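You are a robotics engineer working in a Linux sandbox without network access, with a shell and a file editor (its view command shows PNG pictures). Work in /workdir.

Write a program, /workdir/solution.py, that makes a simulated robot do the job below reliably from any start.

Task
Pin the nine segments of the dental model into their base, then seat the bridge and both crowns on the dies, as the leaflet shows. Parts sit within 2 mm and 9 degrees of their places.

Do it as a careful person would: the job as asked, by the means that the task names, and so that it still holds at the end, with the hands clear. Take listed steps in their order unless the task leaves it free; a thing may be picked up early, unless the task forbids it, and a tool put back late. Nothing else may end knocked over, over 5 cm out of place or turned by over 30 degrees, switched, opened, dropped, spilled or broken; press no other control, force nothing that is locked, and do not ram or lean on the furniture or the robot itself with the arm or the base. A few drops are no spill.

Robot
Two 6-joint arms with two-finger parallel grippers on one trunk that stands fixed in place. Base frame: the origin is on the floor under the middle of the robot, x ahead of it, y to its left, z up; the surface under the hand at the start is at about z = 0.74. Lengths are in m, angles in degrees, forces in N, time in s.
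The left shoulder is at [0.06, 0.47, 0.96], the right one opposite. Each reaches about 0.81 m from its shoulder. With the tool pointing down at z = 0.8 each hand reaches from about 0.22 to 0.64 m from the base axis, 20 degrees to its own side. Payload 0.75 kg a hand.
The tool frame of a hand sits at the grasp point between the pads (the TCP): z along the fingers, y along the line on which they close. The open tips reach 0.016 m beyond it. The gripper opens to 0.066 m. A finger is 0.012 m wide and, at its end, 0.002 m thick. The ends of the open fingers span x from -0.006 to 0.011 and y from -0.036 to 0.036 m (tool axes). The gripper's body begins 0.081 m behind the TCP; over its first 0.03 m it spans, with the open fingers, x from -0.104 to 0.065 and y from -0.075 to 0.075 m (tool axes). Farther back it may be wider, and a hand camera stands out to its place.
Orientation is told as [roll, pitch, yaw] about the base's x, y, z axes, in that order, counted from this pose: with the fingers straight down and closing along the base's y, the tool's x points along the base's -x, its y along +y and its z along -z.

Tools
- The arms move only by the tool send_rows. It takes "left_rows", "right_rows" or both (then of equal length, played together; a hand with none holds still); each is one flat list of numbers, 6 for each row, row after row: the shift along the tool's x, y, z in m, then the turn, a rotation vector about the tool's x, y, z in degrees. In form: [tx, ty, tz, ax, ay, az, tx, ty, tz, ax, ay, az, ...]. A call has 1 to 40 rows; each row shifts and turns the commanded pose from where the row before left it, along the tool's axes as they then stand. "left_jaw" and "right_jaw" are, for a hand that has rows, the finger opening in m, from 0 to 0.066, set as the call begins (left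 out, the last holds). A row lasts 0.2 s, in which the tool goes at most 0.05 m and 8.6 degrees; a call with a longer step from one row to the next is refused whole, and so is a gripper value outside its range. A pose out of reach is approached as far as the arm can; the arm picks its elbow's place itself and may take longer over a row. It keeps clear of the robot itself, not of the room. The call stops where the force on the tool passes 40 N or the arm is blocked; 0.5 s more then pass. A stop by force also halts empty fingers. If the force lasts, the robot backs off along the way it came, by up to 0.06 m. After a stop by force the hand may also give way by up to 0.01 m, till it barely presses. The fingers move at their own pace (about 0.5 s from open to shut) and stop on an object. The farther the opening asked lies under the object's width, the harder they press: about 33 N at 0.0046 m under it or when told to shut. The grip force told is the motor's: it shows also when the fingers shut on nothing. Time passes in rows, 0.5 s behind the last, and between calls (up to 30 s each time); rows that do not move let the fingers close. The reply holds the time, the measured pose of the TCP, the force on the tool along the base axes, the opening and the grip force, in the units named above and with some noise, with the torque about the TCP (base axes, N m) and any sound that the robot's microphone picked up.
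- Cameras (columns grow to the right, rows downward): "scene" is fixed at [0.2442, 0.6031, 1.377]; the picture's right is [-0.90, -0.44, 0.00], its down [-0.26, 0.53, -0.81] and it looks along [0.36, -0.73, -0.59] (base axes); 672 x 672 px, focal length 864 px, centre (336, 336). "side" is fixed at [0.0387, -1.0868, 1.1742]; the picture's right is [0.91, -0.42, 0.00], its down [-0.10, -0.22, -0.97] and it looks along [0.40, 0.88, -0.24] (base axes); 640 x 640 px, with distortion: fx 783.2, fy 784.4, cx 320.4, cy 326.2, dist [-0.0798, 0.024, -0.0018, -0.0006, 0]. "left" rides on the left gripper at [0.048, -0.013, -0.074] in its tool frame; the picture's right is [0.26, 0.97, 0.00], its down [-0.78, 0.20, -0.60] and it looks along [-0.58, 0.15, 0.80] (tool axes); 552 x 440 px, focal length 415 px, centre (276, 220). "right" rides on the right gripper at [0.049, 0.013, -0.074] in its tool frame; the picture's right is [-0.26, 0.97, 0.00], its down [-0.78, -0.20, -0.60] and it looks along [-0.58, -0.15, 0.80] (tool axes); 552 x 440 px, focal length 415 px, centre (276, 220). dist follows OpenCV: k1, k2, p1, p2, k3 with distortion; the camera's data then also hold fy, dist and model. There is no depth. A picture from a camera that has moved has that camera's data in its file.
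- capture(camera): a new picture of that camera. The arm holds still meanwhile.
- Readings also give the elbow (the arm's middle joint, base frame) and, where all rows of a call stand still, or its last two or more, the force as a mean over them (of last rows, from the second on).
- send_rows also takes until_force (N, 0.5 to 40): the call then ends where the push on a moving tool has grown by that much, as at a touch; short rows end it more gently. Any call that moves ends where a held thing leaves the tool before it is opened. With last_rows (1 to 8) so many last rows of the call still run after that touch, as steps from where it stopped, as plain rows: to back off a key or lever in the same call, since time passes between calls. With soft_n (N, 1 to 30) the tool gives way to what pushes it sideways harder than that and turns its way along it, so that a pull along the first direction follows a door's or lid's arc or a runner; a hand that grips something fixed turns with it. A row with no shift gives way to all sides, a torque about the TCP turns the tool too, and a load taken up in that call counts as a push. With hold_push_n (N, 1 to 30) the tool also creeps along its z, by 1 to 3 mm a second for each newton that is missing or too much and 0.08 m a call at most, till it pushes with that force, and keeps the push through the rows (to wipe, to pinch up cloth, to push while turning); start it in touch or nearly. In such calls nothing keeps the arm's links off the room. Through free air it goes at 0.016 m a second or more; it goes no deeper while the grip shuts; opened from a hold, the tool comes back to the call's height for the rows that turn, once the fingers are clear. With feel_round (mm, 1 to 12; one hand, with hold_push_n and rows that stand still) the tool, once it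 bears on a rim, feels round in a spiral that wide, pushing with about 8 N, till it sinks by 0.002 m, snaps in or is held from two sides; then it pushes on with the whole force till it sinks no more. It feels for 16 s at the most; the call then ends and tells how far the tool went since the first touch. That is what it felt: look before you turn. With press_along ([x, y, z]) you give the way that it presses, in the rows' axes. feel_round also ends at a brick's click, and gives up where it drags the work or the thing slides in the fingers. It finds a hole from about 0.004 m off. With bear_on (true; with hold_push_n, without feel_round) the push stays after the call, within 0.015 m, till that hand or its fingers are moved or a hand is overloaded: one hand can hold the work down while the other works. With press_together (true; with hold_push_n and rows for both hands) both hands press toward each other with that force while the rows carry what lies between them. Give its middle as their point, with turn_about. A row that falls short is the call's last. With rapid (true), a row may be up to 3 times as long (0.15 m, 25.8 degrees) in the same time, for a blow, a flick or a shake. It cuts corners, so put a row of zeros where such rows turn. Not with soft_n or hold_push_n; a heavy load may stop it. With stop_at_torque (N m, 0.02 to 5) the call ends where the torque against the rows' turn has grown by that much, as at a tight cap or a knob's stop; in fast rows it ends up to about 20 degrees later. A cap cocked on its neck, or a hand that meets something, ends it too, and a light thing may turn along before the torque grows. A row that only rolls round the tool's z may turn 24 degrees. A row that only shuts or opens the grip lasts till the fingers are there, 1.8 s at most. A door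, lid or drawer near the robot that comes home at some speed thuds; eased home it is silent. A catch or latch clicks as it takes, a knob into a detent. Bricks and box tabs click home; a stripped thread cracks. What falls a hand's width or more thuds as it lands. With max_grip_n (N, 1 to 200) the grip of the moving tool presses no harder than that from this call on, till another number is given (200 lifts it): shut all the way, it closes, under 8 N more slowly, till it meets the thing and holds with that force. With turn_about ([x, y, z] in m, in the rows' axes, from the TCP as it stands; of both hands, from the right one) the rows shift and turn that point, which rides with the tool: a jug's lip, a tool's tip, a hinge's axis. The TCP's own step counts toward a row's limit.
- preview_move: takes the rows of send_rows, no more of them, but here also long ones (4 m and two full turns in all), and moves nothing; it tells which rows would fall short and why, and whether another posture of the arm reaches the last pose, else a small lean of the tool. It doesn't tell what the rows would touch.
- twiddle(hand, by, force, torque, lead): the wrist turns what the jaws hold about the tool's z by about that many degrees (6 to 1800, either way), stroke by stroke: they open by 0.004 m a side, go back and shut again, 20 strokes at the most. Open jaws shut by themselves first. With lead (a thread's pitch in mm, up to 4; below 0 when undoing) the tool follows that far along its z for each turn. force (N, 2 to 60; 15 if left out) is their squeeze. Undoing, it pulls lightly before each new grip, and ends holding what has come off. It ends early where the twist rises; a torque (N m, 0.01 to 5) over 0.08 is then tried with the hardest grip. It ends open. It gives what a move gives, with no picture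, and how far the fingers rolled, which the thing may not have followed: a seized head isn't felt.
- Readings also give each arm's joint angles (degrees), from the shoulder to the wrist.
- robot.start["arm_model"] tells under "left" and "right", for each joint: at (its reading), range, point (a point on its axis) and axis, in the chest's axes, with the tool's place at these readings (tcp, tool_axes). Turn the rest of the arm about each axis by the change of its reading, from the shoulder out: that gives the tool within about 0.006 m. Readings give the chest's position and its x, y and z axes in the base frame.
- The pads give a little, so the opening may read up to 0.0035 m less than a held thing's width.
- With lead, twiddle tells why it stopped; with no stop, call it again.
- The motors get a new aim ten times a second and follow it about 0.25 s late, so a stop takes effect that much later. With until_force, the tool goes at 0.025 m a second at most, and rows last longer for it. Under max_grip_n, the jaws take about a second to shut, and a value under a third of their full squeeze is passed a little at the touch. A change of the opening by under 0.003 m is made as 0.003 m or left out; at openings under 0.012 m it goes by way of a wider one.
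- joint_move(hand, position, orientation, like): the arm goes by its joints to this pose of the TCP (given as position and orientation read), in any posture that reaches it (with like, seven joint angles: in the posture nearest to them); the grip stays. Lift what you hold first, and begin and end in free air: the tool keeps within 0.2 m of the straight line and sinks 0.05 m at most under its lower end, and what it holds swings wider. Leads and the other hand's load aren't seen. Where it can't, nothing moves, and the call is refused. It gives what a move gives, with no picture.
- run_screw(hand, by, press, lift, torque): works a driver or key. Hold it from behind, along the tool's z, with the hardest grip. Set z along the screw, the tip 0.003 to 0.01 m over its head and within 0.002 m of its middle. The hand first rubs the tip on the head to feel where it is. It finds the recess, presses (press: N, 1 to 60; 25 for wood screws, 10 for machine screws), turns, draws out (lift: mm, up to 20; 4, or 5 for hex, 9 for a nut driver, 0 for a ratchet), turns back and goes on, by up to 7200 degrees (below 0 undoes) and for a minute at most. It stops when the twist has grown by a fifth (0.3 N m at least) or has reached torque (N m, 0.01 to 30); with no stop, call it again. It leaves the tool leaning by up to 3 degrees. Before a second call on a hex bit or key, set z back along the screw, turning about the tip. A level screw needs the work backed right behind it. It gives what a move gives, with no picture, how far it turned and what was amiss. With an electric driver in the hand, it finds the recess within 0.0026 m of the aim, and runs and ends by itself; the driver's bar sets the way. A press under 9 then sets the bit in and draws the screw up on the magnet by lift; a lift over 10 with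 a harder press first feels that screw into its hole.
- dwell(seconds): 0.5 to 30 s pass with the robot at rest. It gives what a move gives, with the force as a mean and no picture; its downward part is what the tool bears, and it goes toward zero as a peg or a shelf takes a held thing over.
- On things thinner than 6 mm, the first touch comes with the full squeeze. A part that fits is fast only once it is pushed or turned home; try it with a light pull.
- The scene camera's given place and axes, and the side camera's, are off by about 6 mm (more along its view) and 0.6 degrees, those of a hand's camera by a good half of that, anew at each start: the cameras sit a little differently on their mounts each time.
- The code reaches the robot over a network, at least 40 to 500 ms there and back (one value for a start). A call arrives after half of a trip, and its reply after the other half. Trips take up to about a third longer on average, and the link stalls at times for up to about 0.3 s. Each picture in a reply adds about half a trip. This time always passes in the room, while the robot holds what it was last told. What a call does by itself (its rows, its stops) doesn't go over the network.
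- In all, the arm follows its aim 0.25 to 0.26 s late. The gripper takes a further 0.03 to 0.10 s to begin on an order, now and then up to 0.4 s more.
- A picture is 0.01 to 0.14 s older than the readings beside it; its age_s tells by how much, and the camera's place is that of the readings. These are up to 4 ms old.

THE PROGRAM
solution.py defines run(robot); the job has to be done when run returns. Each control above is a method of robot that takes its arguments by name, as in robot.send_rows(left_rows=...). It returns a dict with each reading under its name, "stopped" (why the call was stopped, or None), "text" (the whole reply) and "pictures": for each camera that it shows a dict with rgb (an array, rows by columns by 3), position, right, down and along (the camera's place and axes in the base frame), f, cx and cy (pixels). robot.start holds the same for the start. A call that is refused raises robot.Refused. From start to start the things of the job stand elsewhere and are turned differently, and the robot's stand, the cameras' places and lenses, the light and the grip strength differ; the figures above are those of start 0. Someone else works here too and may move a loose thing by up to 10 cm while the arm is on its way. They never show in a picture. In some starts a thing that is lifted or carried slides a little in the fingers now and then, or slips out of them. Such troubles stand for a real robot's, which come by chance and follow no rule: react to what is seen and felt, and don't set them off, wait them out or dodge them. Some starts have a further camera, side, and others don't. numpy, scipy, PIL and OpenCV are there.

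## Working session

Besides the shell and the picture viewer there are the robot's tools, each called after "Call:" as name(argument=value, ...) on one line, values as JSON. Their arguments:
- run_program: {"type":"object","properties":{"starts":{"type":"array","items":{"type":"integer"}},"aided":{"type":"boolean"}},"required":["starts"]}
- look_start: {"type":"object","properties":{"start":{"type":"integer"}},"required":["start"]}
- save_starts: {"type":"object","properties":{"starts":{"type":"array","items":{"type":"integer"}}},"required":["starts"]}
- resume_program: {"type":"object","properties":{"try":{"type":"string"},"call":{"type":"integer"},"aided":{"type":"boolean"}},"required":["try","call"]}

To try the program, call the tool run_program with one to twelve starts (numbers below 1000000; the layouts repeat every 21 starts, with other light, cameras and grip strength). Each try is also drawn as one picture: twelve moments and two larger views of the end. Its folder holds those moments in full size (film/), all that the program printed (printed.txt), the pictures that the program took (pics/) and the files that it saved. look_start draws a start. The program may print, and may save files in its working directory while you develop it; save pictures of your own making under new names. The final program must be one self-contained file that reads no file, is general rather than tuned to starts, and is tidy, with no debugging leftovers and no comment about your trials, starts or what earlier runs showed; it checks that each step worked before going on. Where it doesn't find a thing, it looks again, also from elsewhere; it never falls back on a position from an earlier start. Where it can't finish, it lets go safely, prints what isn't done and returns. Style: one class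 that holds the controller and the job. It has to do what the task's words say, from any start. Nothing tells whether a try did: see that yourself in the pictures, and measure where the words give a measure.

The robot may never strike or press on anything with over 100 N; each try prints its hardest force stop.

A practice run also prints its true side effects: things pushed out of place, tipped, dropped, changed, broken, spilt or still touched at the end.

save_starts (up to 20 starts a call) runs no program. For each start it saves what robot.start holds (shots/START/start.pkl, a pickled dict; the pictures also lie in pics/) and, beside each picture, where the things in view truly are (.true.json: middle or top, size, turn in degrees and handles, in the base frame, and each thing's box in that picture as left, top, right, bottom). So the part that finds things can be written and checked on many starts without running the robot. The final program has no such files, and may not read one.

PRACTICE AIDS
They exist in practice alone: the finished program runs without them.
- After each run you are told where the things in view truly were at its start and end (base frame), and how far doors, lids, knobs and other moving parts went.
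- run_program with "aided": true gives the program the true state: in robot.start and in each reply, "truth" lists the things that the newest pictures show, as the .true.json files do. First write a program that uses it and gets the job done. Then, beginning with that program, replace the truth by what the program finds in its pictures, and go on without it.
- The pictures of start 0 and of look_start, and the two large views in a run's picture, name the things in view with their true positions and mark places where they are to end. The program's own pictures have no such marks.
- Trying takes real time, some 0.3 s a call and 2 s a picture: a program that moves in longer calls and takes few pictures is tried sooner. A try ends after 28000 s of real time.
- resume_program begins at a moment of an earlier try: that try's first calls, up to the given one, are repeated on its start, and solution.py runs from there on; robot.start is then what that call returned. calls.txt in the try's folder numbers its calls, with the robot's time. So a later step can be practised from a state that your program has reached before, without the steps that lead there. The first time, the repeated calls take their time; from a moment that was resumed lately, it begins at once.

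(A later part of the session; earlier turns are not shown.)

```bash
cd /workdir; sed -n 520,1080p job.py
```

```text
    for number, (place, shape) in enumerate(bodies):
        start, directions = put(inverse(place), origin), rays @ place[:3, :3]
        for index, solid in enumerate(shape.solids):
            toward = solid.centre - start
            near = np.flatnonzero(toward @ toward - np.maximum(directions @ toward, 0) ** 2 < solid.radius ** 2)
            if len(near):
                found = entry(solid.planes, start, directions[near])
                first = (found > 0) & (found < depths[near])
                depths[near[first]], hits[near[first]], tints[near[first]] = found[first], (number, index), solid.tint
    return hits, tints


def agreement(changes, tints):
    """How far changes of colour go the expected ways."""
    return (changes * tints[..., :3]).sum(-1) + np.abs(changes).mean(-1) * np.abs(tints[..., 3])


def find_edges(picture, pixels, normals, tints, reach):
    """How far along each normal the colour changes most steeply in the expected way, and whether it does at all."""
    steps = np.arange(-reach - 2, reach + 2.1, .5)
    colours = colours_at(picture.image, pixels[:, None] + normals[:, None] * steps[:, None])
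    inner, outer = (colours[:, :-4] + colours[:, 1:-3]) / 2, (colours[:, 3:-1] + colours[:, 4:]) / 2
    # Ratios of colours hold in light and shade alike.
    gates = np.clip(agreement(np.log((inner + 10) / (outer + 10)), tints[:, None]) / .08, 0, 1)
    scores = np.linalg.norm(inner - outer, axis=2) * gates / np.minimum(5 + (inner + outer).mean(2) / 25, 11)
    # A glossy thing has glints within, so its outermost edge counts.
    peaks = np.pad((scores[:, 1:-1] >= scores[:, :-2]) & (scores[:, 1:-1] > scores[:, 2:]), ((0, 0), (1, 1)))
    clear = np.tanh(scores / 2.5) ** 2 * peaks
    outermost = clear * np.cumprod(1 - .8 * clear[:, ::-1], 1)[:, ::-1] / (1 - .8 * clear)
    merits = np.where(tints[:, 3:] != 0, outermost, scores) * np.exp(-.5 * (steps[2:-2] / (reach + 1)) ** 2)
    best = np.clip(merits.argmax(1), 1, scores.shape[1] - 2)
    before, peak, after = (scores[np.arange(len(best)), best + i] for i in (-1, 0, 1))
    between = np.clip(.5 * (before - after) / np.minimum(before - 2 * peak + after, -1e-6), -1, 1)
    return steps[best + 2] + .5 * between, peak > 1


# ----------------------------------------------------------------------------------------------------- the job

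FRAMES = [hand + kind for hand in SIDE for kind in ('', ' joints', ' camera')] + list(SHAPES)
SLOT = {name: slice(6 * i, 6 * i + 6) for i, name in enumerate(FRAMES)}
SWAY, IN_SLOT, IN_SEAT = spread(1., .3), spread((.2, .2, .1), (.5, .5, 1)), spread(.2, .7)
CRUISE, NEAR_EDGE, FAR_EDGE, ARM_SPAN = BENCH + 88, 160., 605., 760.
GRIP_FORCE, EMPTY, SUPPORT_WIDTH, AWKWARD, HOPELESS = 25., .8, 48., 6., 18.
# Where the right hand looks from afar (x, y, azimuth); the left one does the like on its side.
LOOKOUTS = ((500, -210, -5), (520, -90, 25), (450, -300, -20), (600, -200, 15), (300, -25, 80), (300, -250, -60),
            (350, -325, -60), (450, -475, -20), (450, -475, 0))
STROKE, HOVER, DRIFT = 11., 1.4, .27


class Trouble(Exception):
    """A step did not work."""


class DentalJob:
    """The controller of both arms and the job that it does."""

    def __init__(self, robot):
        self.robot = robot
        self.reply = robot.start
        self.random = np.random.default_rng(0)
        self.joints = {hand: read_joints(robot.start, hand) for hand in SIDE}
        self.offsets = {hand: np.zeros(6) for hand in SIDE}
        self.parent, self.local = {}, {}
        self.covariance = np.zeros((6 * len(FRAMES),) * 2)
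        self.command, self.mount = {}, {}
        self.leaning = {hand: np.zeros(6) for hand in SIDE}
        self.trail = {hand: np.r_[SAG, FRICTION] for hand in SIDE}
        self.trail_doubt = {hand: np.diag(np.radians([.05] + [.25] * 5 + [.1, .2] + [.1] * 4) ** 2) for hand in SIDE}
        self.done, self.turned = set(), set()
        self.hand, self.mishaps = 'right', 0
        for hand in SIDE:
            self.mount[hand] = inverse(forward(hand, self.joints[hand])[0]) @ camera_pose(robot.start['pictures'][hand])
            self.assume(hand, None, np.eye(4), SWAY)
            self.assume(hand + ' camera', hand, self.mount[hand], spread((3, 3, 5), .2))
            self.covariance[SLOT[hand + ' joints'], SLOT[hand + ' joints']] = np.diag(np.radians([1.5, 1, 1, 3, 3, 1.5]) ** 2)

    # ------------------------------------------------------------------------------------ where things are

    def assume(self, name, parent, place, covariance):
        """Forgets what was known of a frame and puts it at a place in its parent."""
        self.parent[name], self.local[name] = parent, place
        self.covariance[SLOT[name]] = self.covariance[:, SLOT[name]] = 0
        self.loosen(name, covariance)

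    def loosen(self, name, covariance):
        self.covariance[SLOT[name], SLOT[name]] += covariance

    def assume_lying(self, name, place, shift, turn):
        """Puts a part loose on a level surface, with so much doubt about its place and yaw."""
        level = adjoint(inverse(place) @ at(*put(place, SHAPES[name].middle)))
        self.assume(name, None, place, level @ spread((shift, shift, .5), (2.5, 2.5, turn)) @ level.T)

    def slacken(self, name, degrees):
        """Allows for a thing's having turned so far: on the bench, about the pads, or in its holes."""
        if self.parent[name] is None:
            level = adjoint(pose(self.world(name)[:3, :3].T))
            self.loosen(name, level @ spread(np.array([.6, .6, 0]) * degrees, .4 * UP * degrees) @ level.T)
        elif self.parent[name] in SIDE:
            to_pads = adjoint(inverse(self.local[name]) @ at(*NIB))
            self.loosen(name, to_pads @ spread(.06 * degrees, PARTS[name].give * degrees * [.4, 1, .4]) @ to_pads.T)
        else:
            self.loosen(name, spread(.15 * degrees, PARTS[name].give * degrees))

    def world(self, name):
        if name in SIDE:
            return forward(name, self.joints[name] + self.offsets[name])[0] @ self.local[name]
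        return self.world(self.parent[name]) @ self.local[name] if self.parent[name] else self.local[name]

    def twists(self, name):
        """How each error of the estimate would move a frame."""
        twists = self.twists(self.parent[name]) if self.parent[name] else np.zeros((6, len(self.covariance)))
        twists[:, SLOT[name]] = adjoint(self.world(name))
        if name in SIDE:
            twists[:, SLOT[name + ' joints']] = forward(name, self.joints[name] + self.offsets[name])[1]
        return twists

    def relative_twists(self, name, viewer):
        return adjoint(inverse(self.world(name))) @ (self.twists(name) - self.twists(viewer))

    def hand_over(self, name, parent):
        """From now on the part moves with another parent."""
        change = np.eye(len(self.covariance))
        change[SLOT[name]] = self.relative_twists(name, parent)
        self.covariance = change @ self.covariance @ change.T
        self.parent[name], self.local[name] = parent, inverse(self.world(parent)) @ self.world(name)

    def snapshot(self):
        return dict(self.parent), dict(self.local), dict(self.offsets), self.covariance.copy()

    def restore(self, snapshot, correction=None):
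        self.parent, self.local, self.offsets, self.covariance = (kept.copy() for kept in snapshot)
        if correction is not None:
            self.local = {name: place @ step(correction[SLOT[name]]) for name, place in self.local.items()}
            self.offsets = {hand: old + correction[SLOT[hand + ' joints']] for hand, old in self.offsets.items()}

    def opening(self, hand):
        return self.reply[hand + '_grip_width'] * 1e3

    def things(self, without=()):
        """(pose, model) of all things that stand somewhere, the supports first."""
        return [(self.world(name), shape) for name, shape in SHAPES.items()
                if name in self.local and self.parent[name] not in SIDE and name not in without] + [(self.world('base'), FOOT)]

    def obstacles(self, name):
        """Points on all that a hand must keep off near a part: the other things, the trunk, and a leaning wall
        wherever the leaflet could be."""
        y, z = box(range(-330, 331, 12), range(0, 280, 10), [0]).T[:2]
        leaflet = np.c_[max(self.world(name)[0, 3] + 25, FAR_EDGE) + .73 * z, y, BENCH + z]
        trunk = np.c_[np.full(len(y), NEAR_EDGE), y / 2, BENCH + z]
        return np.vstack([cloud(self.things(without=[name]), 2), leaflet, trunk])

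    def bench_map(self, low, high):
        """A grid of points just over the bench and the supports, and for each the support's number (else -1)."""
        points = np.dstack(np.meshgrid(*map(np.arange, low, high, (2, 2)), [BENCH + 5], indexing='ij')).astype(float)
        numbers = np.full(points.shape[:2], -1)
        for number, (name, support) in enumerate(SUPPORTS.items()):
            over = covers(support.shape, put(inverse(self.world(name)), points))
            numbers[over], points[over, 2] = number, support.top + 5
        return points, numbers

    # ---------------------------------------------------------------------------------------------- seeing

    def capture(self, hand):
        shot = self.robot.capture(camera=hand)['pictures'][hand]
        # The camera's place differs a little from the readings. A large difference means that a joint has slipped since.
        tool, twists, _ = forward(hand, self.joints[hand])
        drift = gap(tool, camera_pose(shot) @ inverse(self.mount[hand]))
        size = np.linalg.norm(drift[:3])
        self.mount[hand] = step(.3 * drift / max(size, 1)) @ self.mount[hand]
        slip = np.clip((size - .8) / .6, 0, 1) * adjoint(tool) @ drift
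        self.joints[hand] = self.joints[hand] + np.linalg.lstsq(twists, slip, rcond=None)[0]
        self.loosen(hand, spread(.12, .05))
        return SimpleNamespace(hand=hand, camera=hand + ' camera', image=shot['rgb'].astype(np.float32), focal=shot['f'],
                               centre=np.array([shot['cx'], shot['cy']]) - .5, size=np.array(shot['rgb'].shape[1::-1]))

    def outline(self, picture, names):
        """Points where the named things' outlines should show in the picture, and the change of colour there."""
        scene = [(name, self.world(name), shape) for name, shape in SHAPES.items() if name in self.local]
        for hand in SIDE:
            body = fingers if hand == picture.hand else whole_hand
            scene += [(hand, *piece) for piece in body(self.world(hand), self.opening(hand))]
        camera = self.world(picture.camera)
        found = []
        for number, (name, place, shape) in enumerate(scene):
            if name in names:
                view = inverse(camera) @ place
                points, turn = put(view, shape.points), view[:3, :3].T
                facing = [(points * (normals @ turn)).sum(1) < 0 for normals in (shape.normals, shape.next_normals)]
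                rim = (facing[0] != facing[1]) & (points[:, 2] > 30) & in_view(picture, project(picture, points))
                if name in SIDE:
                    rim &= shape.points[:, 2] > -20
                points, runs = points[rim], shape.runs[rim] @ turn
                across = np.cross(points, runs)
                across *= np.sign((across * ((shape.normals + shape.next_normals)[rim] @ turn)).sum(1))[:, None]
                lengths = np.linalg.norm(project(picture, points + runs) - project(picture, points), axis=1)
                found.append(np.c_[points, across, lengths, np.full(len(points), number), shape.owners[rim]])
        found = np.vstack(found)
        points, across, owners = found[:, :3], found[:, 3:6], found[:, 7:].astype(int)
        across = across / (np.linalg.norm(across[:, :2], axis=1, keepdims=True) + 1e-9)
        pixels, normals = project(picture, points), across[:, :2]
        probes = np.vstack([pixels + normals * out for out in (-2.5, -.4, 2.)])
        hits, tints = cast([body[1:] for body in scene], camera[:3, 3], rays_through(picture, probes) @ camera[:3, :3].T)
        hits, tints = hits.reshape(3, -1, 2), tints.reshape(3, -1, 4)
        hiding = np.array([name in SIDE and name not in names for name, _, _ in scene] + [False])
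        change = np.c_[(tints[1] - tints[2])[:, :3], tints[1:, :, 3].max(0)]
        keep = (hits[1] == owners).all(1) & ~hiding[hits[..., 0]].any(0) & (tints[1] != tints[2]).any(1)
        points, across = points[keep], across[keep]
        slopes = picture.focal / points[:, 2:] * across @ camera[:3, :3].T
        return SimpleNamespace(
            names=np.array([name for name, _, _ in scene])[owners[keep, 0]], points=put(camera, points),
            pixels=pixels[keep], normals=normals[keep], weights=np.minimum(found[keep, 6] / 2, 1),
            tints=(change[keep] / np.abs(change[keep]).sum(1, keepdims=True) ** .5).astype(np.float32),
            slopes=np.c_[slopes, np.cross(put(camera, points), slopes)])

    def search(self, names, pictures):
        """A correction that brings the first named thing, with those on it, near its outline in the pictures."""
        place = self.world(names[0])
        twists = self.relative_twists(names[0], pictures[0].camera)
        root = np.linalg.cholesky(twists @ self.covariance @ twists.T + spread(.01, .01))
        views, stiffness = [], np.zeros((6, 6))
        for picture in pictures:
            outline = self.outline(picture, names)
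            if len(outline.points):
                some = self.random.choice(len(outline.points), 160, p=outline.weights / outline.weights.sum())
                to_camera, points = inverse(self.world(picture.camera)), outline.points[some]
                pixels = outline.pixels[some]
                moves = np.array([project(picture, put(to_camera, points + twist[:3] + np.cross(twist[3:], points))) - pixels
                                  for twist in (adjoint(place) @ root).T * .01]) / .01
                views.append((picture, pixels, outline.normals[some], outline.tints[some], moves.astype(np.float32)))
                stiffness += np.einsum('ink,jnk->ij', moves, moves) / 160 / len(pictures)
        widest = np.sqrt(np.linalg.eigvalsh(stiffness)[-1])
        guesses = self.random.standard_normal((int(np.clip(400 * widest, 600, 9000)), 6)) * 1.5
        guesses[0] = 0
        for radius in (7, 5, 3.5, 2.5, 2, 1.5, 1.5)[0 if widest > 8 else 2:]:
            scores = -.004 * (guesses ** 2).sum(1)
            for picture, pixels, normals, tints, moves in views:
                image = cv2.GaussianBlur(picture.image, (0, 0), radius / 2.5)
                moved = pixels + np.tensordot(guesses, moves, 1)
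                inner, outer = (colours_at(image, moved + normals * out) for out in (-radius, radius))
                contrast = agreement(inner - outer, tints) / ((inner + outer) @ np.full(3, 1 / 6, np.float32) + 25)
                scores += (np.tanh(contrast / .3).clip(-.3) * in_view(picture, moved, 0)).mean(1) / len(views)
            best = guesses[np.argsort(-scores)[:40]]
< truncated lines 243-317 >
..., enough=.7, handicap=.08) if PARTS[name].dies else dict(handicap=.035)
        return self.best_fit(name, pictures, lambda degrees: self.slacken(name, degrees), (0, 5, 14), **limits)

    def stump_shows(self, die, picture):
        """Tells whether the colour of a die's stump is seen where a crown should hide it."""
        shape, camera = SHAPES[die], self.world(picture.camera)
        points = put(self.world(die), (shape.points[shape.owners == len(shape.solids) - 1] + shape.solids[-1].centre) / 2)
        colours = np.log(colours_at(picture.image, project(picture, put(inverse(camera), points))[None])[0] + 10)
        return np.mean(agreement(colours - colours.mean(1, keepdims=True), np.array(shape.solids[-1].tint)) > .3) > .4

    def likely_places(self, name, picture):
        """Where a support's footprint shows best in the picture, laid flat on the bench."""
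        support, cell = SUPPORTS[name], 2.5
        solid = support.shape.solids[0]
        x, y = np.meshgrid(np.arange(240, 800, cell), np.arange(-500, 500, cell), indexing='ij')
        camera = self.world(picture.camera)
        points = np.dstack([x, y, np.full(x.shape, support.top + solid.corners[:, 2].mean())])
        pixels = project(picture, put(inverse(camera), points))
        rays = unit(points.reshape(-1, 3) - camera[:3, 3])
        hits, _ = cast(fingers(self.world(picture.hand), self.opening(picture.hand)), camera[:3, 3], rays)
        seen = cv2.erode((in_view(picture, pixels) & (hits[:, 0] < 0).reshape(x.shape)).astype(np.float32), np.ones((5, 5)))
        flat = colours_at(cv2.GaussianBlur(picture.image, (0, 0), .8), pixels)
        level = np.log(flat + 10) @ np.float32(support.hue)
        around = cv2.blur(level * seen, (13, 13)) / (cv2.blur(seen, (13, 13)) + 1e-3)
        level = np.tanh((level - around) / .25) * seen
        scores = []
        for yaw in support.yaws:
            kernel = np.zeros((91, 91), np.float32)
            corners = put(at(0, 0, 0, yaw), solid.corners)[:, 1::-1] / cell + 45
            border = cv2.convexHull(corners.round().astype(np.int32))
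            cv2.drawContours(kernel, [border], 0, 1, 2 if name == 'base' else cv2.FILLED)
            scores.append(cv2.filter2D(level.astype(np.float32), -1, kernel - cv2.blur(kernel, (9, 9))))
        best, turned = np.max(scores, 0), np.argmax(scores, 0)
        if name != 'base':
            best[y * SIDE[support.hand] < -40] = 0
        for other in SUPPORTS.keys() & self.local.keys() - {name}:
            best[covers(SHAPES[other], put(inverse(self.world(other)), points))] = 0
        for _ in range(7):
            spot = np.unravel_index(best.argmax(), best.shape)
            best[np.hypot(x - x[spot], y - y[spot]) < 25] = 0
            yield at(x[spot], y[spot], support.top, support.yaws[turned[spot]])

    def spot(self, name, picture):
        """Looks for a support all over the picture."""
        def suppose(place):
            for part_name, part in PARTS.items():
                if part.support == name and part_name not in self.local:
                    self.assume(part_name, name, part.slot, IN_SLOT)
            self.assume(name, None, place, spread((25, 25, .5), (.1, .1, 5)))
            # The place was taken from this picture, so it shares the camera's error.
            twists = self.relative_twists(name, picture.camera)
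            sight = unit(put(inverse(place), self.world(picture.camera)[:3, 3]))
            rows = np.vstack([np.cross(sight, np.eye(3)) @ twists[:3], twists[5] * 100])
            gain = self.covariance @ rows.T @ np.linalg.inv(rows @ self.covariance @ rows.T + 5 ** 2 * np.eye(4))
            self.covariance -= gain @ rows @ self.covariance
        return self.best_fit(name, [picture], suppose, list(self.likely_places(name, picture)), least=.6)

    def oddness(self, name, picture, points, numbers):
        """How far the picture shows a lone spot of a part's colour at each point of a map; NaN where it shows none of
        the surface there."""
        camera, other = self.world(picture.camera), OTHER[picture.hand]
        bodies = (self.things(without=[name]) + fingers(self.world(picture.hand), self.opening(picture.hand))
                  + whole_hand(self.world(other), self.opening(other)))
        pixels = project(picture, put(inverse(camera), points))
        visible = in_view(picture, pixels)
        visible[visible] = cast(bodies, camera[:3, 3], unit(points[visible] - camera[:3, 3]))[0][:, 0] == numbers[visible]
        level = np.log(colours_at(cv2.GaussianBlur(picture.image, (0, 0), 1.2), pixels) + 10)
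        change, seen = np.zeros_like(level), np.zeros(numbers.shape, np.float32)
        for number in np.unique(numbers):
            mask = cv2.erode(np.float32(visible & (numbers == number)), np.ones((5, 5)))
            around = cv2.blur(level * mask[..., None], (25, 25)) / (cv2.blur(mask, (25, 25))[..., None] + 1e-4)
            change += mask[..., None] * (level - around) * (1 if number < 0 else .3)
            seen += mask
        odd = cv2.blur(agreement(change, np.float32(SHAPES[name].solids[0].tint)), (3, 3))
        clutter = np.maximum(odd, .35 * cv2.blur(np.abs(change).mean(2), (3, 3)))
        ring = cv2.circle(np.zeros((35, 35), np.uint8), (17, 17), 16, 1, 2)
        return np.where(seen, cv2.dilate(odd, np.ones((5, 5))) - cv2.dilate(clutter, ring), np.nan)

    def try_places(self, name, picture, places, shift, turn):
        """Fits a loose part to a picture from each of some places. Returns the merits and poses of the fits."""
        before, merits, fits = self.snapshot(), [], []
        for place in places:
            self.assume_lying(name, place, shift, turn)
            share = self.observe(name, picture, least=0)
            merits.append((share - PARTS[name].least_share) * self.outline(picture, [name]).weights.sum())
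            fits.append(self.world(name))
            self.restore(before)
        return np.array(merits), np.array(fits)

    # ---------------------------------------------------------------------------------------------- moving

    def note(self, reply):
        """Takes in new readings. What was learnt of an arm in one posture fades as it moves to another."""
        self.reply = reply
        for hand in SIDE:
            joints = read_joints(reply, hand)
            travel, self.joints[hand] = np.abs(joints - self.joints[hand]), joints
            keep = np.exp(-max(travel.sum() - .006, 0) / 3)
            self.local[hand] = step(keep * gap(np.eye(4), self.local[hand]))
            self.covariance[SLOT[hand]] *= keep
            self.covariance[:, SLOT[hand]] *= keep
            self.loosen(hand, (1 - keep ** 2) * SWAY)
            self.trail_doubt[hand] += np.diag(min(travel.max(), .4) ** 1.4 * np.r_[.004, [.016] * 5, [.004] * 6]) ** 2

    def joints_for(self, hand, tool):
        """The readings at which the tool truly has this pose."""
        joints = solve_arm(hand, tool @ inverse(self.local[hand]))
        if joints is None:
            raise Trouble(f'a pose is out of the {hand} arm\'s reach')
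        return joints - self.offsets[hand]

    def lead(self, hand, goal, ways):
        """The command that holds the joints at a goal against their weight, and against friction along the ways."""
        command = goal + trail_terms(hand, goal, ways) @ self.trail[hand]
        command[2] = max(command[2], np.radians(14))
        return command

    def learn_trail(self, hand, start, ways):
        """Notes how far the joints that slid stayed behind their command."""
        joints, doubt = self.joints[hand], self.trail_doubt[hand]
        rows = trail_terms(hand, joints, ways)
        surprise = solve_arm(hand, self.command[hand]) - joints - rows @ self.trail[hand]
        slid = (np.abs(ways) == 1) & ((ways * (joints - start) > np.radians(.15)) | (ways * surprise > 0))
        tool, twists, _ = forward(hand, joints)
        scatter = np.linalg.solve(adjoint(inverse(tool)) @ twists, spread(.45, .2) ** .5)[slid]
        rows, noise = rows[slid], scatter @ scatter.T + np.radians(.025) ** 2 * np.eye(slid.sum())
        gain = doubt @ rows.T @ np.linalg.inv(rows @ doubt @ rows.T + noise)
        self.trail[hand] += gain @ surprise[slid]
        doubt -= gain @ rows @ doubt

    def order(self, control, **arguments):
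        """Calls one of the robot's controls and takes in its reply."""
        try:
            self.note(control(**arguments))
        except self.robot.Refused as refusal:
            raise Trouble(f'a move was refused ({refusal})') from None
        if self.reply['stopped']:
            raise Trouble(f'a move was stopped ({self.reply["stopped"]})')

    def set_jaws(self, hand, opening, rows=3, **options):
        self.order(self.robot.send_rows, **{hand + '_rows': [0.] * 6 * rows, hand + '_jaw': opening / 1e3}, **options)

    def command_joints(self, hand, joints):
        tool = forward(hand, joints)[0]
        position = (tool[:3, 3] / 1e3).round(4).tolist()
        orientation = Rotation.from_matrix(tool[:3, :3] @ DOWN).as_euler('xyz', degrees=True).round(1).tolist()
        self.command[hand] = tool_from(position, orientation)
        self.order(self.robot.joint_move, hand=hand, position=position, orientation=orientation,
                   like=np.insert(np.degrees(joints), 2, 0).tolist())

    def swing(self, hand, tool):
        """A move by the joints through free air."""
        goal = self.joints_for(hand, tool)
        self.leaning[hand] = np.sign(goal - self.joints[hand])
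        self.command_joints(hand, self.lead(hand, goal, self.leaning[hand]))

    def move(self, hand, tool, learn=False):
        """A short straight move. Where the shoulder has to turn back, the joints first take up their slack, so that
        all set off together."""
        start, goal = self.joints[hand], self.joints_for(hand, tool)
        ways = np.clip((goal - start) / DECISIVE * 8, -1, 1)
        if ways[1] * self.leaning[hand][1] < -.5:
            self.command_joints(hand, self.lead(hand, start, ways * [.5, .75, .2, 0, 0, 0]))
        self.command_joints(hand, self.lead(hand, goal, ways))
        self.leaning[hand] = ways
        if learn:
            self.learn_trail(hand, start, ways)

    def turn_joints(self, hand, turns):
        """Turns some joints a little. The others get a command amid their friction, where its scatter is not felt."""
        self.leaning[hand] = np.where(turns, np.sign(turns), -.2 * self.leaning[hand])
        self.command_joints(hand, self.lead(hand, self.joints[hand] + turns, self.leaning[hand]))

    def rates(self, hand, point):
        """How a point of the hand moves and turns with each joint."""
        return adjoint(at(*-point)) @ forward(hand, self.joints[hand] + self.offsets[hand])[1]

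    def way_up(self, hand, tool, pivot, rise):
        """The tool's twist for a rise of the pivot, with just so much of a turn about it that no joint rests on
        the way: a resting joint sticks, and would keep its error."""
        turns = np.radians(.4) * np.array(list(product(range(-6, 7), repeat=3)))
        ways = np.c_[np.tile(rise, (len(turns), 1)), turns] @ adjoint(at(*pivot)).T
        least = np.abs(ways @ np.linalg.inv(forward(hand, self.joints_for(hand, tool))[1]).T / DECISIVE).min(1)
        best = np.argmax(least.clip(max=1.3) - 10 * np.linalg.norm(turns, axis=1))
        return adjoint(inverse(tool)) @ ways[best]

    def stroke(self, hand, tool, way):
        """Goes up the way and down it to a pose. Like strokes trail alike, so each teaches the next."""
        self.move(hand, tool @ step(way), learn=np.linalg.norm(gap(self.world(hand), tool)[:3]) < 5)
        self.move(hand, tool, learn=True)
        return np.linalg.norm(put(self.world(hand), NIB) - put(tool, NIB))

    def lift(self, hand, height):
        start = self.world(hand)
        for rise in (12, height):
            self.move(hand, within_reach(hand, raised(start, rise), 4))

    def apart(self, hand, tools, other_tool):
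        """The least room between the hands, truly and by their readings, which the robot's own guard goes by."""
        def read(side, tool):
            return forward(side, self.joints_for(side, tool))[0]
        room = np.inf
        for mine, other in ((tools, other_tool), ([read(hand, tool) for tool in tools], read(OTHER[hand], other_tool))):
            body = [piece for tool in mine for piece in whole_hand(tool, 30)]
            room = min(room, clearance(body, cloud(whole_hand(other, 66), 6)))
        return room

    def route(self, hand, tool):
        """Stops on a way to a pose that leads over the top of everything on the bench."""
        def high(place):
            return within_reach(hand, raised(place, max(0., CRUISE - self.lowest(hand, place))), 12)
        start = self.world(hand)
        first, last = (self.joints_for(hand, high(place)) + self.offsets[hand] for place in (start, tool))
        count = int(np.degrees(np.abs(last - first) * [1, 1, 1, 1, 1, .5]).max() / 22) + 1
        stops = [high(forward(hand, joints)[0] @ self.local[hand]) for joints in np.linspace(first, last, count + 1)]
        rising, sinking = stops[0][2, 3] > start[2, 3] + 8, stops[-1][2, 3] > tool[2, 3] + 8
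        return stops[:int(rising)] + stops[1:count + int(sinking)] + [tool]

    def travel(self, hand, tool, opening=None):
        """Goes to a pose and sets the jaws on the way; the other hand makes way if need be."""
        stops, other = self.route(hand, tool), OTHER[hand]
        if clearance([piece for stop in stops for piece in whole_hand(stop, 66)],
                     cloud(whole_hand(self.world(other), 66), 6)) < 18:
            for stop in self.route(other, self.lookout(other)):
                self.swing(other, stop)
        for stop in stops[:-1]:
            self.swing(hand, stop)
        if opening is not None and abs(opening - self.opening(hand)) > 3:
            self.set_jaws(hand, opening)
        self.swing(hand, tool)
        self.order(self.robot.dwell, seconds=.5)

    def lowest(self, hand, tool):
        """How low a hand in a pose reaches, with what it holds."""
        held = [(raised(tool @ self.local[name], 6), SHAPES[name]) for name in PARTS if self.parent.get(name) == hand]
        return cloud(whole_hand(tool, 30) + held)[:, 2].min()

    # -------------------------------------------------------------------------------------------- planning

    def looking_at(self, hand, target, azimuth, tilt, distance, low=8.):
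        """The tool pose that shows the target a little beyond the middle of the picture, clear of the fingers."""
        ahead = put(self.local[hand + ' camera'], distance * np.array([0, -np.sin(np.radians(low)), np.cos(np.radians(low))]))
        tools = [pose(rotation, target - rotation @ ahead) for rotation in (aimed(azimuth, lean) for lean in range(tilt, 46, 3))]
        return next((tool for tool in tools if reach_left(hand, tool) > 25), tools[-1])
```

```bash
cd /workdir; sed -n 1080,1400p job.py
```

```text
    def strain(self, hand, tools):
        """A cost that rises toward the ends of the arm's reach and the wrist's straight posture."""
        cost = 0.
        for tool in tools:
            joints = solve_arm(hand, tool) if reach_left(hand, tool) > 3 else None
            if joints is None:
                return np.inf
            _, upper, bend, _, wrist, roll = np.degrees(joints - self.offsets[hand])
            if upper > 67 or bend < 18 or wrist > 117 or abs(roll) > 160:
                return np.inf
            cost = max(cost, 60 / reach_left(hand, tool) + max(0., 25 - wrist) / 4 + max(0., upper - 63) / 3)
        return cost

    def reaching(self, hand, grip, *places):
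        """The strain of holding a part in each of some places, and over them."""
        return self.strain(hand, [raised(place @ grip.tool, height) for place in places for height in (0, 40)])

    def choices(self, name, hand, rest, *sources):
        """(cost, grip) of the grips on a part in a rest with which a hand reaches its seat and the sources, best first."""
        seat, options = self.world('base') @ PARTS[name].seat, []
        for grip in grips(name, rest):
            tilt = np.degrees(np.arccos(np.clip(-grip.tool[2, 2], -1, 1)))
            cost = grip.cost + abs(tilt - 32) / 12 + max(tilt - 45, 0) ** 2 / 25
            if cost < HOPELESS:
                options.append((cost + self.reaching(hand, grip, seat, *sources) + self.whim(), grip))
        return sorted(options, key=lambda option: option[0])

    def whim(self):
        """After mishaps chance has a say in all plans, so that the same is not tried again and again."""
        return min(self.mishaps, 3) * self.random.random()

    def crowding(self, name, grip, points):
        """A cost for the room that a grip lacks at the part's seat."""
        tool = self.world('base') @ PARTS[name].seat @ grip.tool
        if put(grip.tool, FINGERTIP)[:, 2].min() < .5 or overlap([(tool, PALM)], points, 6) > 0:
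            return np.inf
        return max(release_height(tool, grip.width, points) - 1, 0) * 6 / PARTS[name].depth

    def open_width(self, name, grip):
        return loosened(grip.width) if self.parent[name] == 'base' else min(grip.width + 15, 66)

    def has_room(self, tool, opening, points):
        return overlap(fingers(tool, opening), points, .5) < 0 and overlap([(tool, PALM)], points, 6) < 0

    def plan_grip(self, name, source=None):
        """The best hand and grip for both taking and setting a part; the cost is infinite if there is none."""
        source, points = self.world(name) if source is None else source, self.obstacles(name)
        best = SimpleNamespace(cost=np.inf, hand=PARTS[name].hand, grip=None)
        for hand in [PARTS[name].hand] if self.parent[name] == PARTS[name].support else SIDE:
            for cost, grip in self.choices(name, hand, rest_of(name, source), source):
                if cost >= best.cost:
                    break
                cost += self.crowding(name, grip, points)
                if cost < best.cost and self.has_room(source @ grip.tool, self.open_width(name, grip), points):
                    best = SimpleNamespace(cost=cost, hand=hand, grip=grip)
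        return best

    def prospects(self, name, rest, points):
        """(cost, hand, grip) of each hand's best ways to set a part that is taken from a rest."""
        found = []
        for hand in SIDE:
            options = [(cost + self.crowding(name, grip, points), hand, grip)
                       for cost, grip in self.choices(name, hand, rest_of(name, rest))[:80] if cost < HOPELESS]
            found += sorted(options, key=lambda option: option[0])[:6]
        return found

    def plan_lay(self, name, holds):
        """Picks one of some (hand, grip) pairs, and a tool pose at which to let a part go on a free spot of the bench,
        so that it comes to lie the best way for being taken again."""
        shape, points = SHAPES[name], self.obstacles(name)
        yards = [yard for yard in box(range(270, 451, 30), range(-420, 421, 60), [BENCH])
                 if np.linalg.norm((points - yard)[:, :2], axis=1).min() > 70]
        onward = [self.prospects(name, rest, points) for rest in rests(name)]
        best = SimpleNamespace(cost=np.inf)
        for _ in range(6000):
            hand, grip = holds[self.random.integers(len(holds))]
            tool = pose(aimed(self.random.uniform(0, 360), self.random.uniform(-40, 75)))
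            place = tool @ inverse(grip.tool)
            heights = [cloud(bodies)[:, 2].min() for bodies in (
                [(place, shape)], fingers(raised(tool, 1), grip.width + 14), [(raised(tool, -6), PALM)])]
            spot = yards[self.random.integers(len(yards))] - [*put(place, shape.middle)[:2], min(heights) - 2]
            tool, place = at(*spot) @ tool, at(*spot) @ place
            number, rest, sureness = settle(name, place)
            cost = grip.cost + (heights[0] - min(heights)) / 3 + 5 * (1 - sureness) + self.strain(hand, [tool, raised(tool, 40)])
            if cost < best.cost:
                # A rest from which the seat can't be reached is still the better the more upright it is.
                cost += min([HOPELESS + 10 * (1 - rest[2, 2])]
                            + [price + self.reaching(side, each, rest) for price, side, each in onward[number]])
            if cost < best.cost and self.has_room(tool, grip.width + 14, points):
                best = SimpleNamespace(cost=cost, hand=hand, grip=grip, tool=tool, rest=rest)
        if best.cost == np.inf:
            raise Trouble(f'there is no place to lay the {name} down')
        return best

    def plan_detour(self, name):
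        """A hand and grip with which to take a part that can't go straight to its seat, and to lay it down better."""
        source, points = self.world(name), self.obstacles(name)
        holds = [(hand, grip) for hand, grip in product(SIDE, grips(name, rest_of(name, source)))
                 if grip.cost + self.reaching(hand, grip, source) < AWKWARD
                 and self.has_room(source @ grip.tool, self.open_width(name, grip), points)]
        if not holds:
            raise Trouble(f'there is no way to hold the {name}')
        return self.plan_lay(name, holds)

    def plan_turn(self, name):
        """A place for a support, a little turned and shifted, at which its parts are best in reach, and a grip
        across the support that brings it there."""
        hand, shape, start = SUPPORTS[name].hand, SHAPES[name], self.world(name)
        parts = [part for part in PARTS if self.parent[part] == name]
        others = self.things(without=[name, *parts])

        def room(place):
            points = put(place, shape.points[::3])
            return np.minimum([clearance(others, points), FAR_EDGE - points[:, 0].max()], 15)
        options = []
        for turn, (x, y) in product((-20, -10, 0, 10, 20), product((-22, 0, 22), repeat=2)):
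            place = at(x, y, 0) @ start @ at(0, 0, 0, turn)
            if np.all(room(place) >= room(start)):
                costs = [self.choices(part, hand, None, place @ self.local[part])[0][0] for part in parts]
                options.append((sum(costs) + abs(turn) / 50 + np.hypot(x, y) / 100, place))
        points = cloud(others, 3)
        handles = [at(0, 0, BENCH + 3 - start[2, 3]) @ pose(aimed(azimuth, tilt)) @ at(*-NIB)
                   for azimuth, tilt in product((0, 180), (15, 25, 35))]
        for cost, place in sorted(options, key=lambda option: option[0]):
            strains = [self.strain(hand, [raised(each @ handle, z) for each in (start, place) for z in (0, 40)])
                       if all(overlap(whole_hand(each @ handle, 66), points, 2) < 0 for each in (start, place)) else np.inf
                       for handle in handles]
            if cost + min(strains) < np.inf:
                return place, handles[np.argmin(strains)]
        self.turned.add(name)
        raise Trouble(f'there is no better place for the {name}')

    def plan_view(self, hand, name, place, tilts, other_eye=None, other_tool=None):
        """A pose from which a hand has a clear view of a part in a place: from another side than the other eye, and
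        past the other hand at its work."""
        shape, points = SHAPES[name], self.obstacles(name)[::3]
        target, marks = put(place, shape.middle), put(place, shape.points[shape.points[:, 2] >= 0][::25])
        work = [] if other_tool is None else [other_tool, raised(other_tool, 45)]
        screens = self.things(without=[name]) + [piece for tool in work[:1] for piece in whole_hand(tool, 8)] + [(place, shape)]
        other_sight = np.zeros(3) if other_eye is None else unit(other_eye - target)
        options = []
        for turn, tilt, distance in product(range(-45, 61, 15), tilts, (190, 230, 280, 340)):
            view = self.looking_at(hand, target, bearing(hand, target) - SIDE[hand] * turn, tilt, distance)
            eye = put(view, self.local[hand + ' camera'][:3, 3])
            cost = distance / 100 + self.strain(hand, [view]) / 4 + 4 * (unit(eye - target) @ other_sight) ** 2
            options.append((cost + self.whim() / 3, view, eye))
        best = np.inf, None
        for cost, view, eye in sorted(options, key=lambda option: option[0]):
            if cost >= best[0]:
                break
            if overlap(whole_hand(view, 66), points, 18) < 0 and (not work or self.apart(OTHER[hand], work, view) > 28):
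                cost += 4 * np.mean(cast(screens, eye, unit(marks - eye))[0][:, 0] != len(screens) - 1)
                best = min(best, (cost, view), key=lambda option: option[0])
        if best[1] is None:
            raise Trouble(f'there is no place from which to watch the {name}')
        return best[1]

    # --------------------------------------------------------------------------------------------- the work

    def lookout(self, hand, number=0):
        """Poses high over a hand's side of the bench."""
        x, y, azimuth = LOOKOUTS[number]
        return self.looking_at(hand, np.array([x, -SIDE[hand] * y, BENCH]), -SIDE[hand] * azimuth, -5, 420, low=3)

    def find(self, name, hand=None, first=0):
        """Looks for a support from one lookout after another."""
        hand = hand or SUPPORTS[name].hand
        for number in np.roll(range(4), -first):
            self.travel(hand, self.lookout(hand, number), 66)
            if self.spot(name, self.capture(hand)):
                return
        raise Trouble(f'the {name} is not to be seen')

    def calibrate(self, hand):
        """Finds how a hand's camera sits, from the outline of the fingers."""
        for number, opening in enumerate((30, 44, 20, 36)):
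            self.travel(hand, self.lookout(hand, number), opening)
            if self.best_fit(hand, [self.capture(hand)], lambda _: None, range(4), least=.82, enough=1):
                return
        raise Trouble(f'the {hand} camera does not show the fingers')

    def prepare(self):
        """Calibrates the hand cameras on the fingers and the arms on the base, and finds all things."""
        for hand in SIDE:
            self.calibrate(hand)
        self.find('base', first=1)
        for hand in ('right', 'left'):
            for azimuth, tilt, distance in ((35, 5, 260), (70, 25, 170), (20, 22, 170)):
                self.travel(hand, self.looking_at(hand, self.world('base')[:3, 3], -SIDE[hand] * azimuth, tilt, distance), 66)
                self.observe('base', self.capture(hand))
            for name, support in SUPPORTS.items():
                if name != 'base' and support.hand == hand:
                    self.find(name)

    def sees(self, name):
        """Measures a part, and what it stands on, with the working hand's camera; tells whether it is there."""
        picture, parent = self.capture(self.hand), self.parent[name]
        return (self.follow(parent or name, [picture]) > 0 and self.shown([name], [picture]) > .35
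                and not (parent == 'base' and any(self.stump_shows(die, picture) for die in PARTS[name].dies)))

    def look_at_part(self, name):
        if not self.sees(name):
            raise Trouble(f'the {name} is not where it was')

    def stands_there(self, name):
        """Takes a near look at a standing part, if possible from where it will be taken; tells whether it is there."""
        if self.parent[name] != 'base':
            self.slacken(self.parent[name], 2.5)
        plan, target = self.plan_grip(name), put(self.world(name), 10 * UP)
        self.hand = plan.hand
        azimuths = [np.degrees(np.arctan2(*(self.world(name) @ plan.grip.tool)[1::-1, 2]))] if plan.grip else []
        tools = [self.looking_at(self.hand, target, azimuth, 12, 190) for azimuth in azimuths + [bearing(self.hand, target)]]
        self.travel(self.hand, next((tool for tool in tools if self.strain(self.hand, [tool]) < np.inf), tools[-1]), 60)
        return self.sees(name)

    def lies_there(self, name, spot):
        """Looks at a spot from two sides and tells whether a part lies near it. Tries all its rests and yaws."""
        hand = self.hand = min(SIDE, key=lambda side: np.linalg.norm(spot - shoulder(side)))
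        self.assume_lying(name, at(*spot - 5 * UP) @ rests(name)[0], 30, 30)
        self.travel(hand, self.plan_view(hand, name, self.world(name), (-20, -5)), 66)
        picture = self.capture(hand)
        points, numbers = self.bench_map(spot[:2] - 80, spot[:2] + 80)
        odd = cv2.GaussianBlur(np.nan_to_num(self.oddness(name, picture, points, numbers)).clip(0), (0, 0), 3)
        spot = points.reshape(-1, 3)[np.argmax(odd * (np.linalg.norm(points - spot, axis=2) < 50))]
        places = [at(*spot - 5 * UP, yaw) @ rest for rest in rests(name) for yaw in range(0, 360, 24)]
        merits, places = self.try_places(name, picture, places, 4, 9)
        best = [i for i in np.argsort(-merits) if merits[i] >= np.sort(merits.reshape(-1, 15)[i // 15])[-2]]
        if merits.max() < 0:
            return False
        self.travel(hand, self.plan_view(hand, name, places[best[0]], (-20, -5), self.world(picture.camera)[:3, 3]), 66)
        picture = self.capture(hand)
        more_merits, places = self.try_places(name, picture, places[best], 3, 3)
        place = places[np.argmax(merits[best] + more_merits)]
        if len(PARTS[name].dies) == 1:
            # A crown is round, so it may be taken as turned about its axis in the handiest way.
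            place = min((place @ at(0, 0, 0, turn) for turn in range(0, 360, 30)), key=lambda each: self.plan_grip(name, each).cost)
        self.assume_lying(name, place, 1.5, 2)
        return self.observe(name, picture, least=PARTS[name].least_share + .1) > 0

    def odd_spots(self, name):
        """Looks all over the bench for what may be a lost part. Pictures of parts on the leaflet show at other spots
        from each lookout, so most lookouts have to agree."""
        points, numbers = self.bench_map((NEAR_EDGE, -620), (740, 560))
        views = []
        for hand in SIDE:
            for number in (*range(1, len(LOOKOUTS)), 0):
                self.travel(hand, self.lookout(hand, number), 66)
                views.append(self.oddness(name, self.capture(hand), points, numbers))
        count = np.isfinite(views).sum(0)
        near = np.min([np.linalg.norm((points - shoulder(hand))[..., :2], axis=2) for hand in SIDE], 0) < ARM_SPAN
        odd = np.where(near & (count > 1), np.take_along_axis(np.sort(views, 0), count[None] // 3, 0)[0], 0)
        for _ in range(4):
            spot = points.reshape(-1, 3)[odd.argmax()]
            print('   odd', spot, odd.max())
            if odd.max() > .02:
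                yield spot
            odd[np.linalg.norm(points - spot, axis=2) < 40] = 0

    def locate(self, name):
        """Finds a part and takes a near look at it: where it was last, in its slot, in its seat, or lying about."""
        part = PARTS[name]
        if self.stands_there(name) if self.parent[name] else self.lies_there(name, put(self.world(name), part.shape.middle)):
            return
        for support, place in ((part.support, part.slot), ('base', part.seat)):
            self.assume(name, support, place, IN_SLOT)
            if support != 'base':
                self.find(support)
            if self.stands_there(name):
                return
        if not any(self.lies_there(name, spot) for spot in self.odd_spots(name)):
            raise Trouble(f'the {name} is nowhere to be seen')

    def turn_support(self, name):
        """Takes a support across its width and slides it to a handier place."""
        hand, start = SUPPORTS[name].hand, self.world(name)
        place, handle = self.plan_turn(name)
        self.travel(hand, raised(start @ handle, 45), 66)
        if not self.follow(name, [self.capture(hand)]):
            raise Trouble(f'the {name} is not where it was')
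        start = self.world(name)
        for height in (20, 5, 0):
            self.move(hand, raised(start @ handle, height), learn=True)
        self.turn_joints(hand, np.zeros(6))
        self.set_jaws(hand, 0, rows=6, max_grip_n=GRIP_FORCE)
        if abs(self.opening(hand) - SUPPORT_WIDTH) < 5:
            self.turned.add(name)
            self.assume(name, None, place, spread((4, 4, .5), (.1, .1, 3)))
            for share in (.25, .5, .75, 1):
                self.move(hand, start @ step(gap(start, place) * share) @ handle)
        self.set_jaws(hand, 66)
        self.lift(hand, 45)

    def close_on(self, name, grip):
        """Brings the open fingers to a part and shuts them on it."""
        hand, opening = self.hand, self.open_width(name, grip)
        self.travel(hand, raised(self.world(name) @ grip.tool, 16), opening)
        self.look_at_part(name)
        way = self.way_up(hand, self.world(name) @ grip.tool, put(self.world(name) @ grip.tool, NIB), 7 * UP)
        self.stroke(hand, raised(self.world(name) @ grip.tool, 4), way)
        self.look_at_part(name)
        extra, allowance = 0., np.zeros(3)
        for _ in range(7):
            for _ in range(5):
                if self.stroke(hand, at(*allowance + extra * UP) @ self.world(name) @ grip.tool, way) < .75:
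                    break
            self.turn_joints(hand, np.zeros(6))
            self.look_at_part(name)
            tool = raised(self.world(name) @ grip.tool, extra)
            miss = put(self.world(hand), NIB) - put(tool, NIB)
            print('   grip miss', miss)
            if np.linalg.norm(miss) < 1.3 and abs(miss[2]) < .7 and abs(miss @ tool[:3, 1]) < .9:
                self.set_jaws(hand, 0, rows=6, max_grip_n=GRIP_FORCE)
                print('   width', self.opening(hand), grip.width, 0)
                if EMPTY < self.opening(hand) < grip.width + .2:
                    return
                # Jaws that stay too wide have caught something under the hold.
                extra += .5 * (self.opening(hand) > EMPTY)
                self.set_jaws(hand, opening)
                self.slacken(name, 2)
            allowance = np.clip(allowance - .5 * miss, -1, 1)
```

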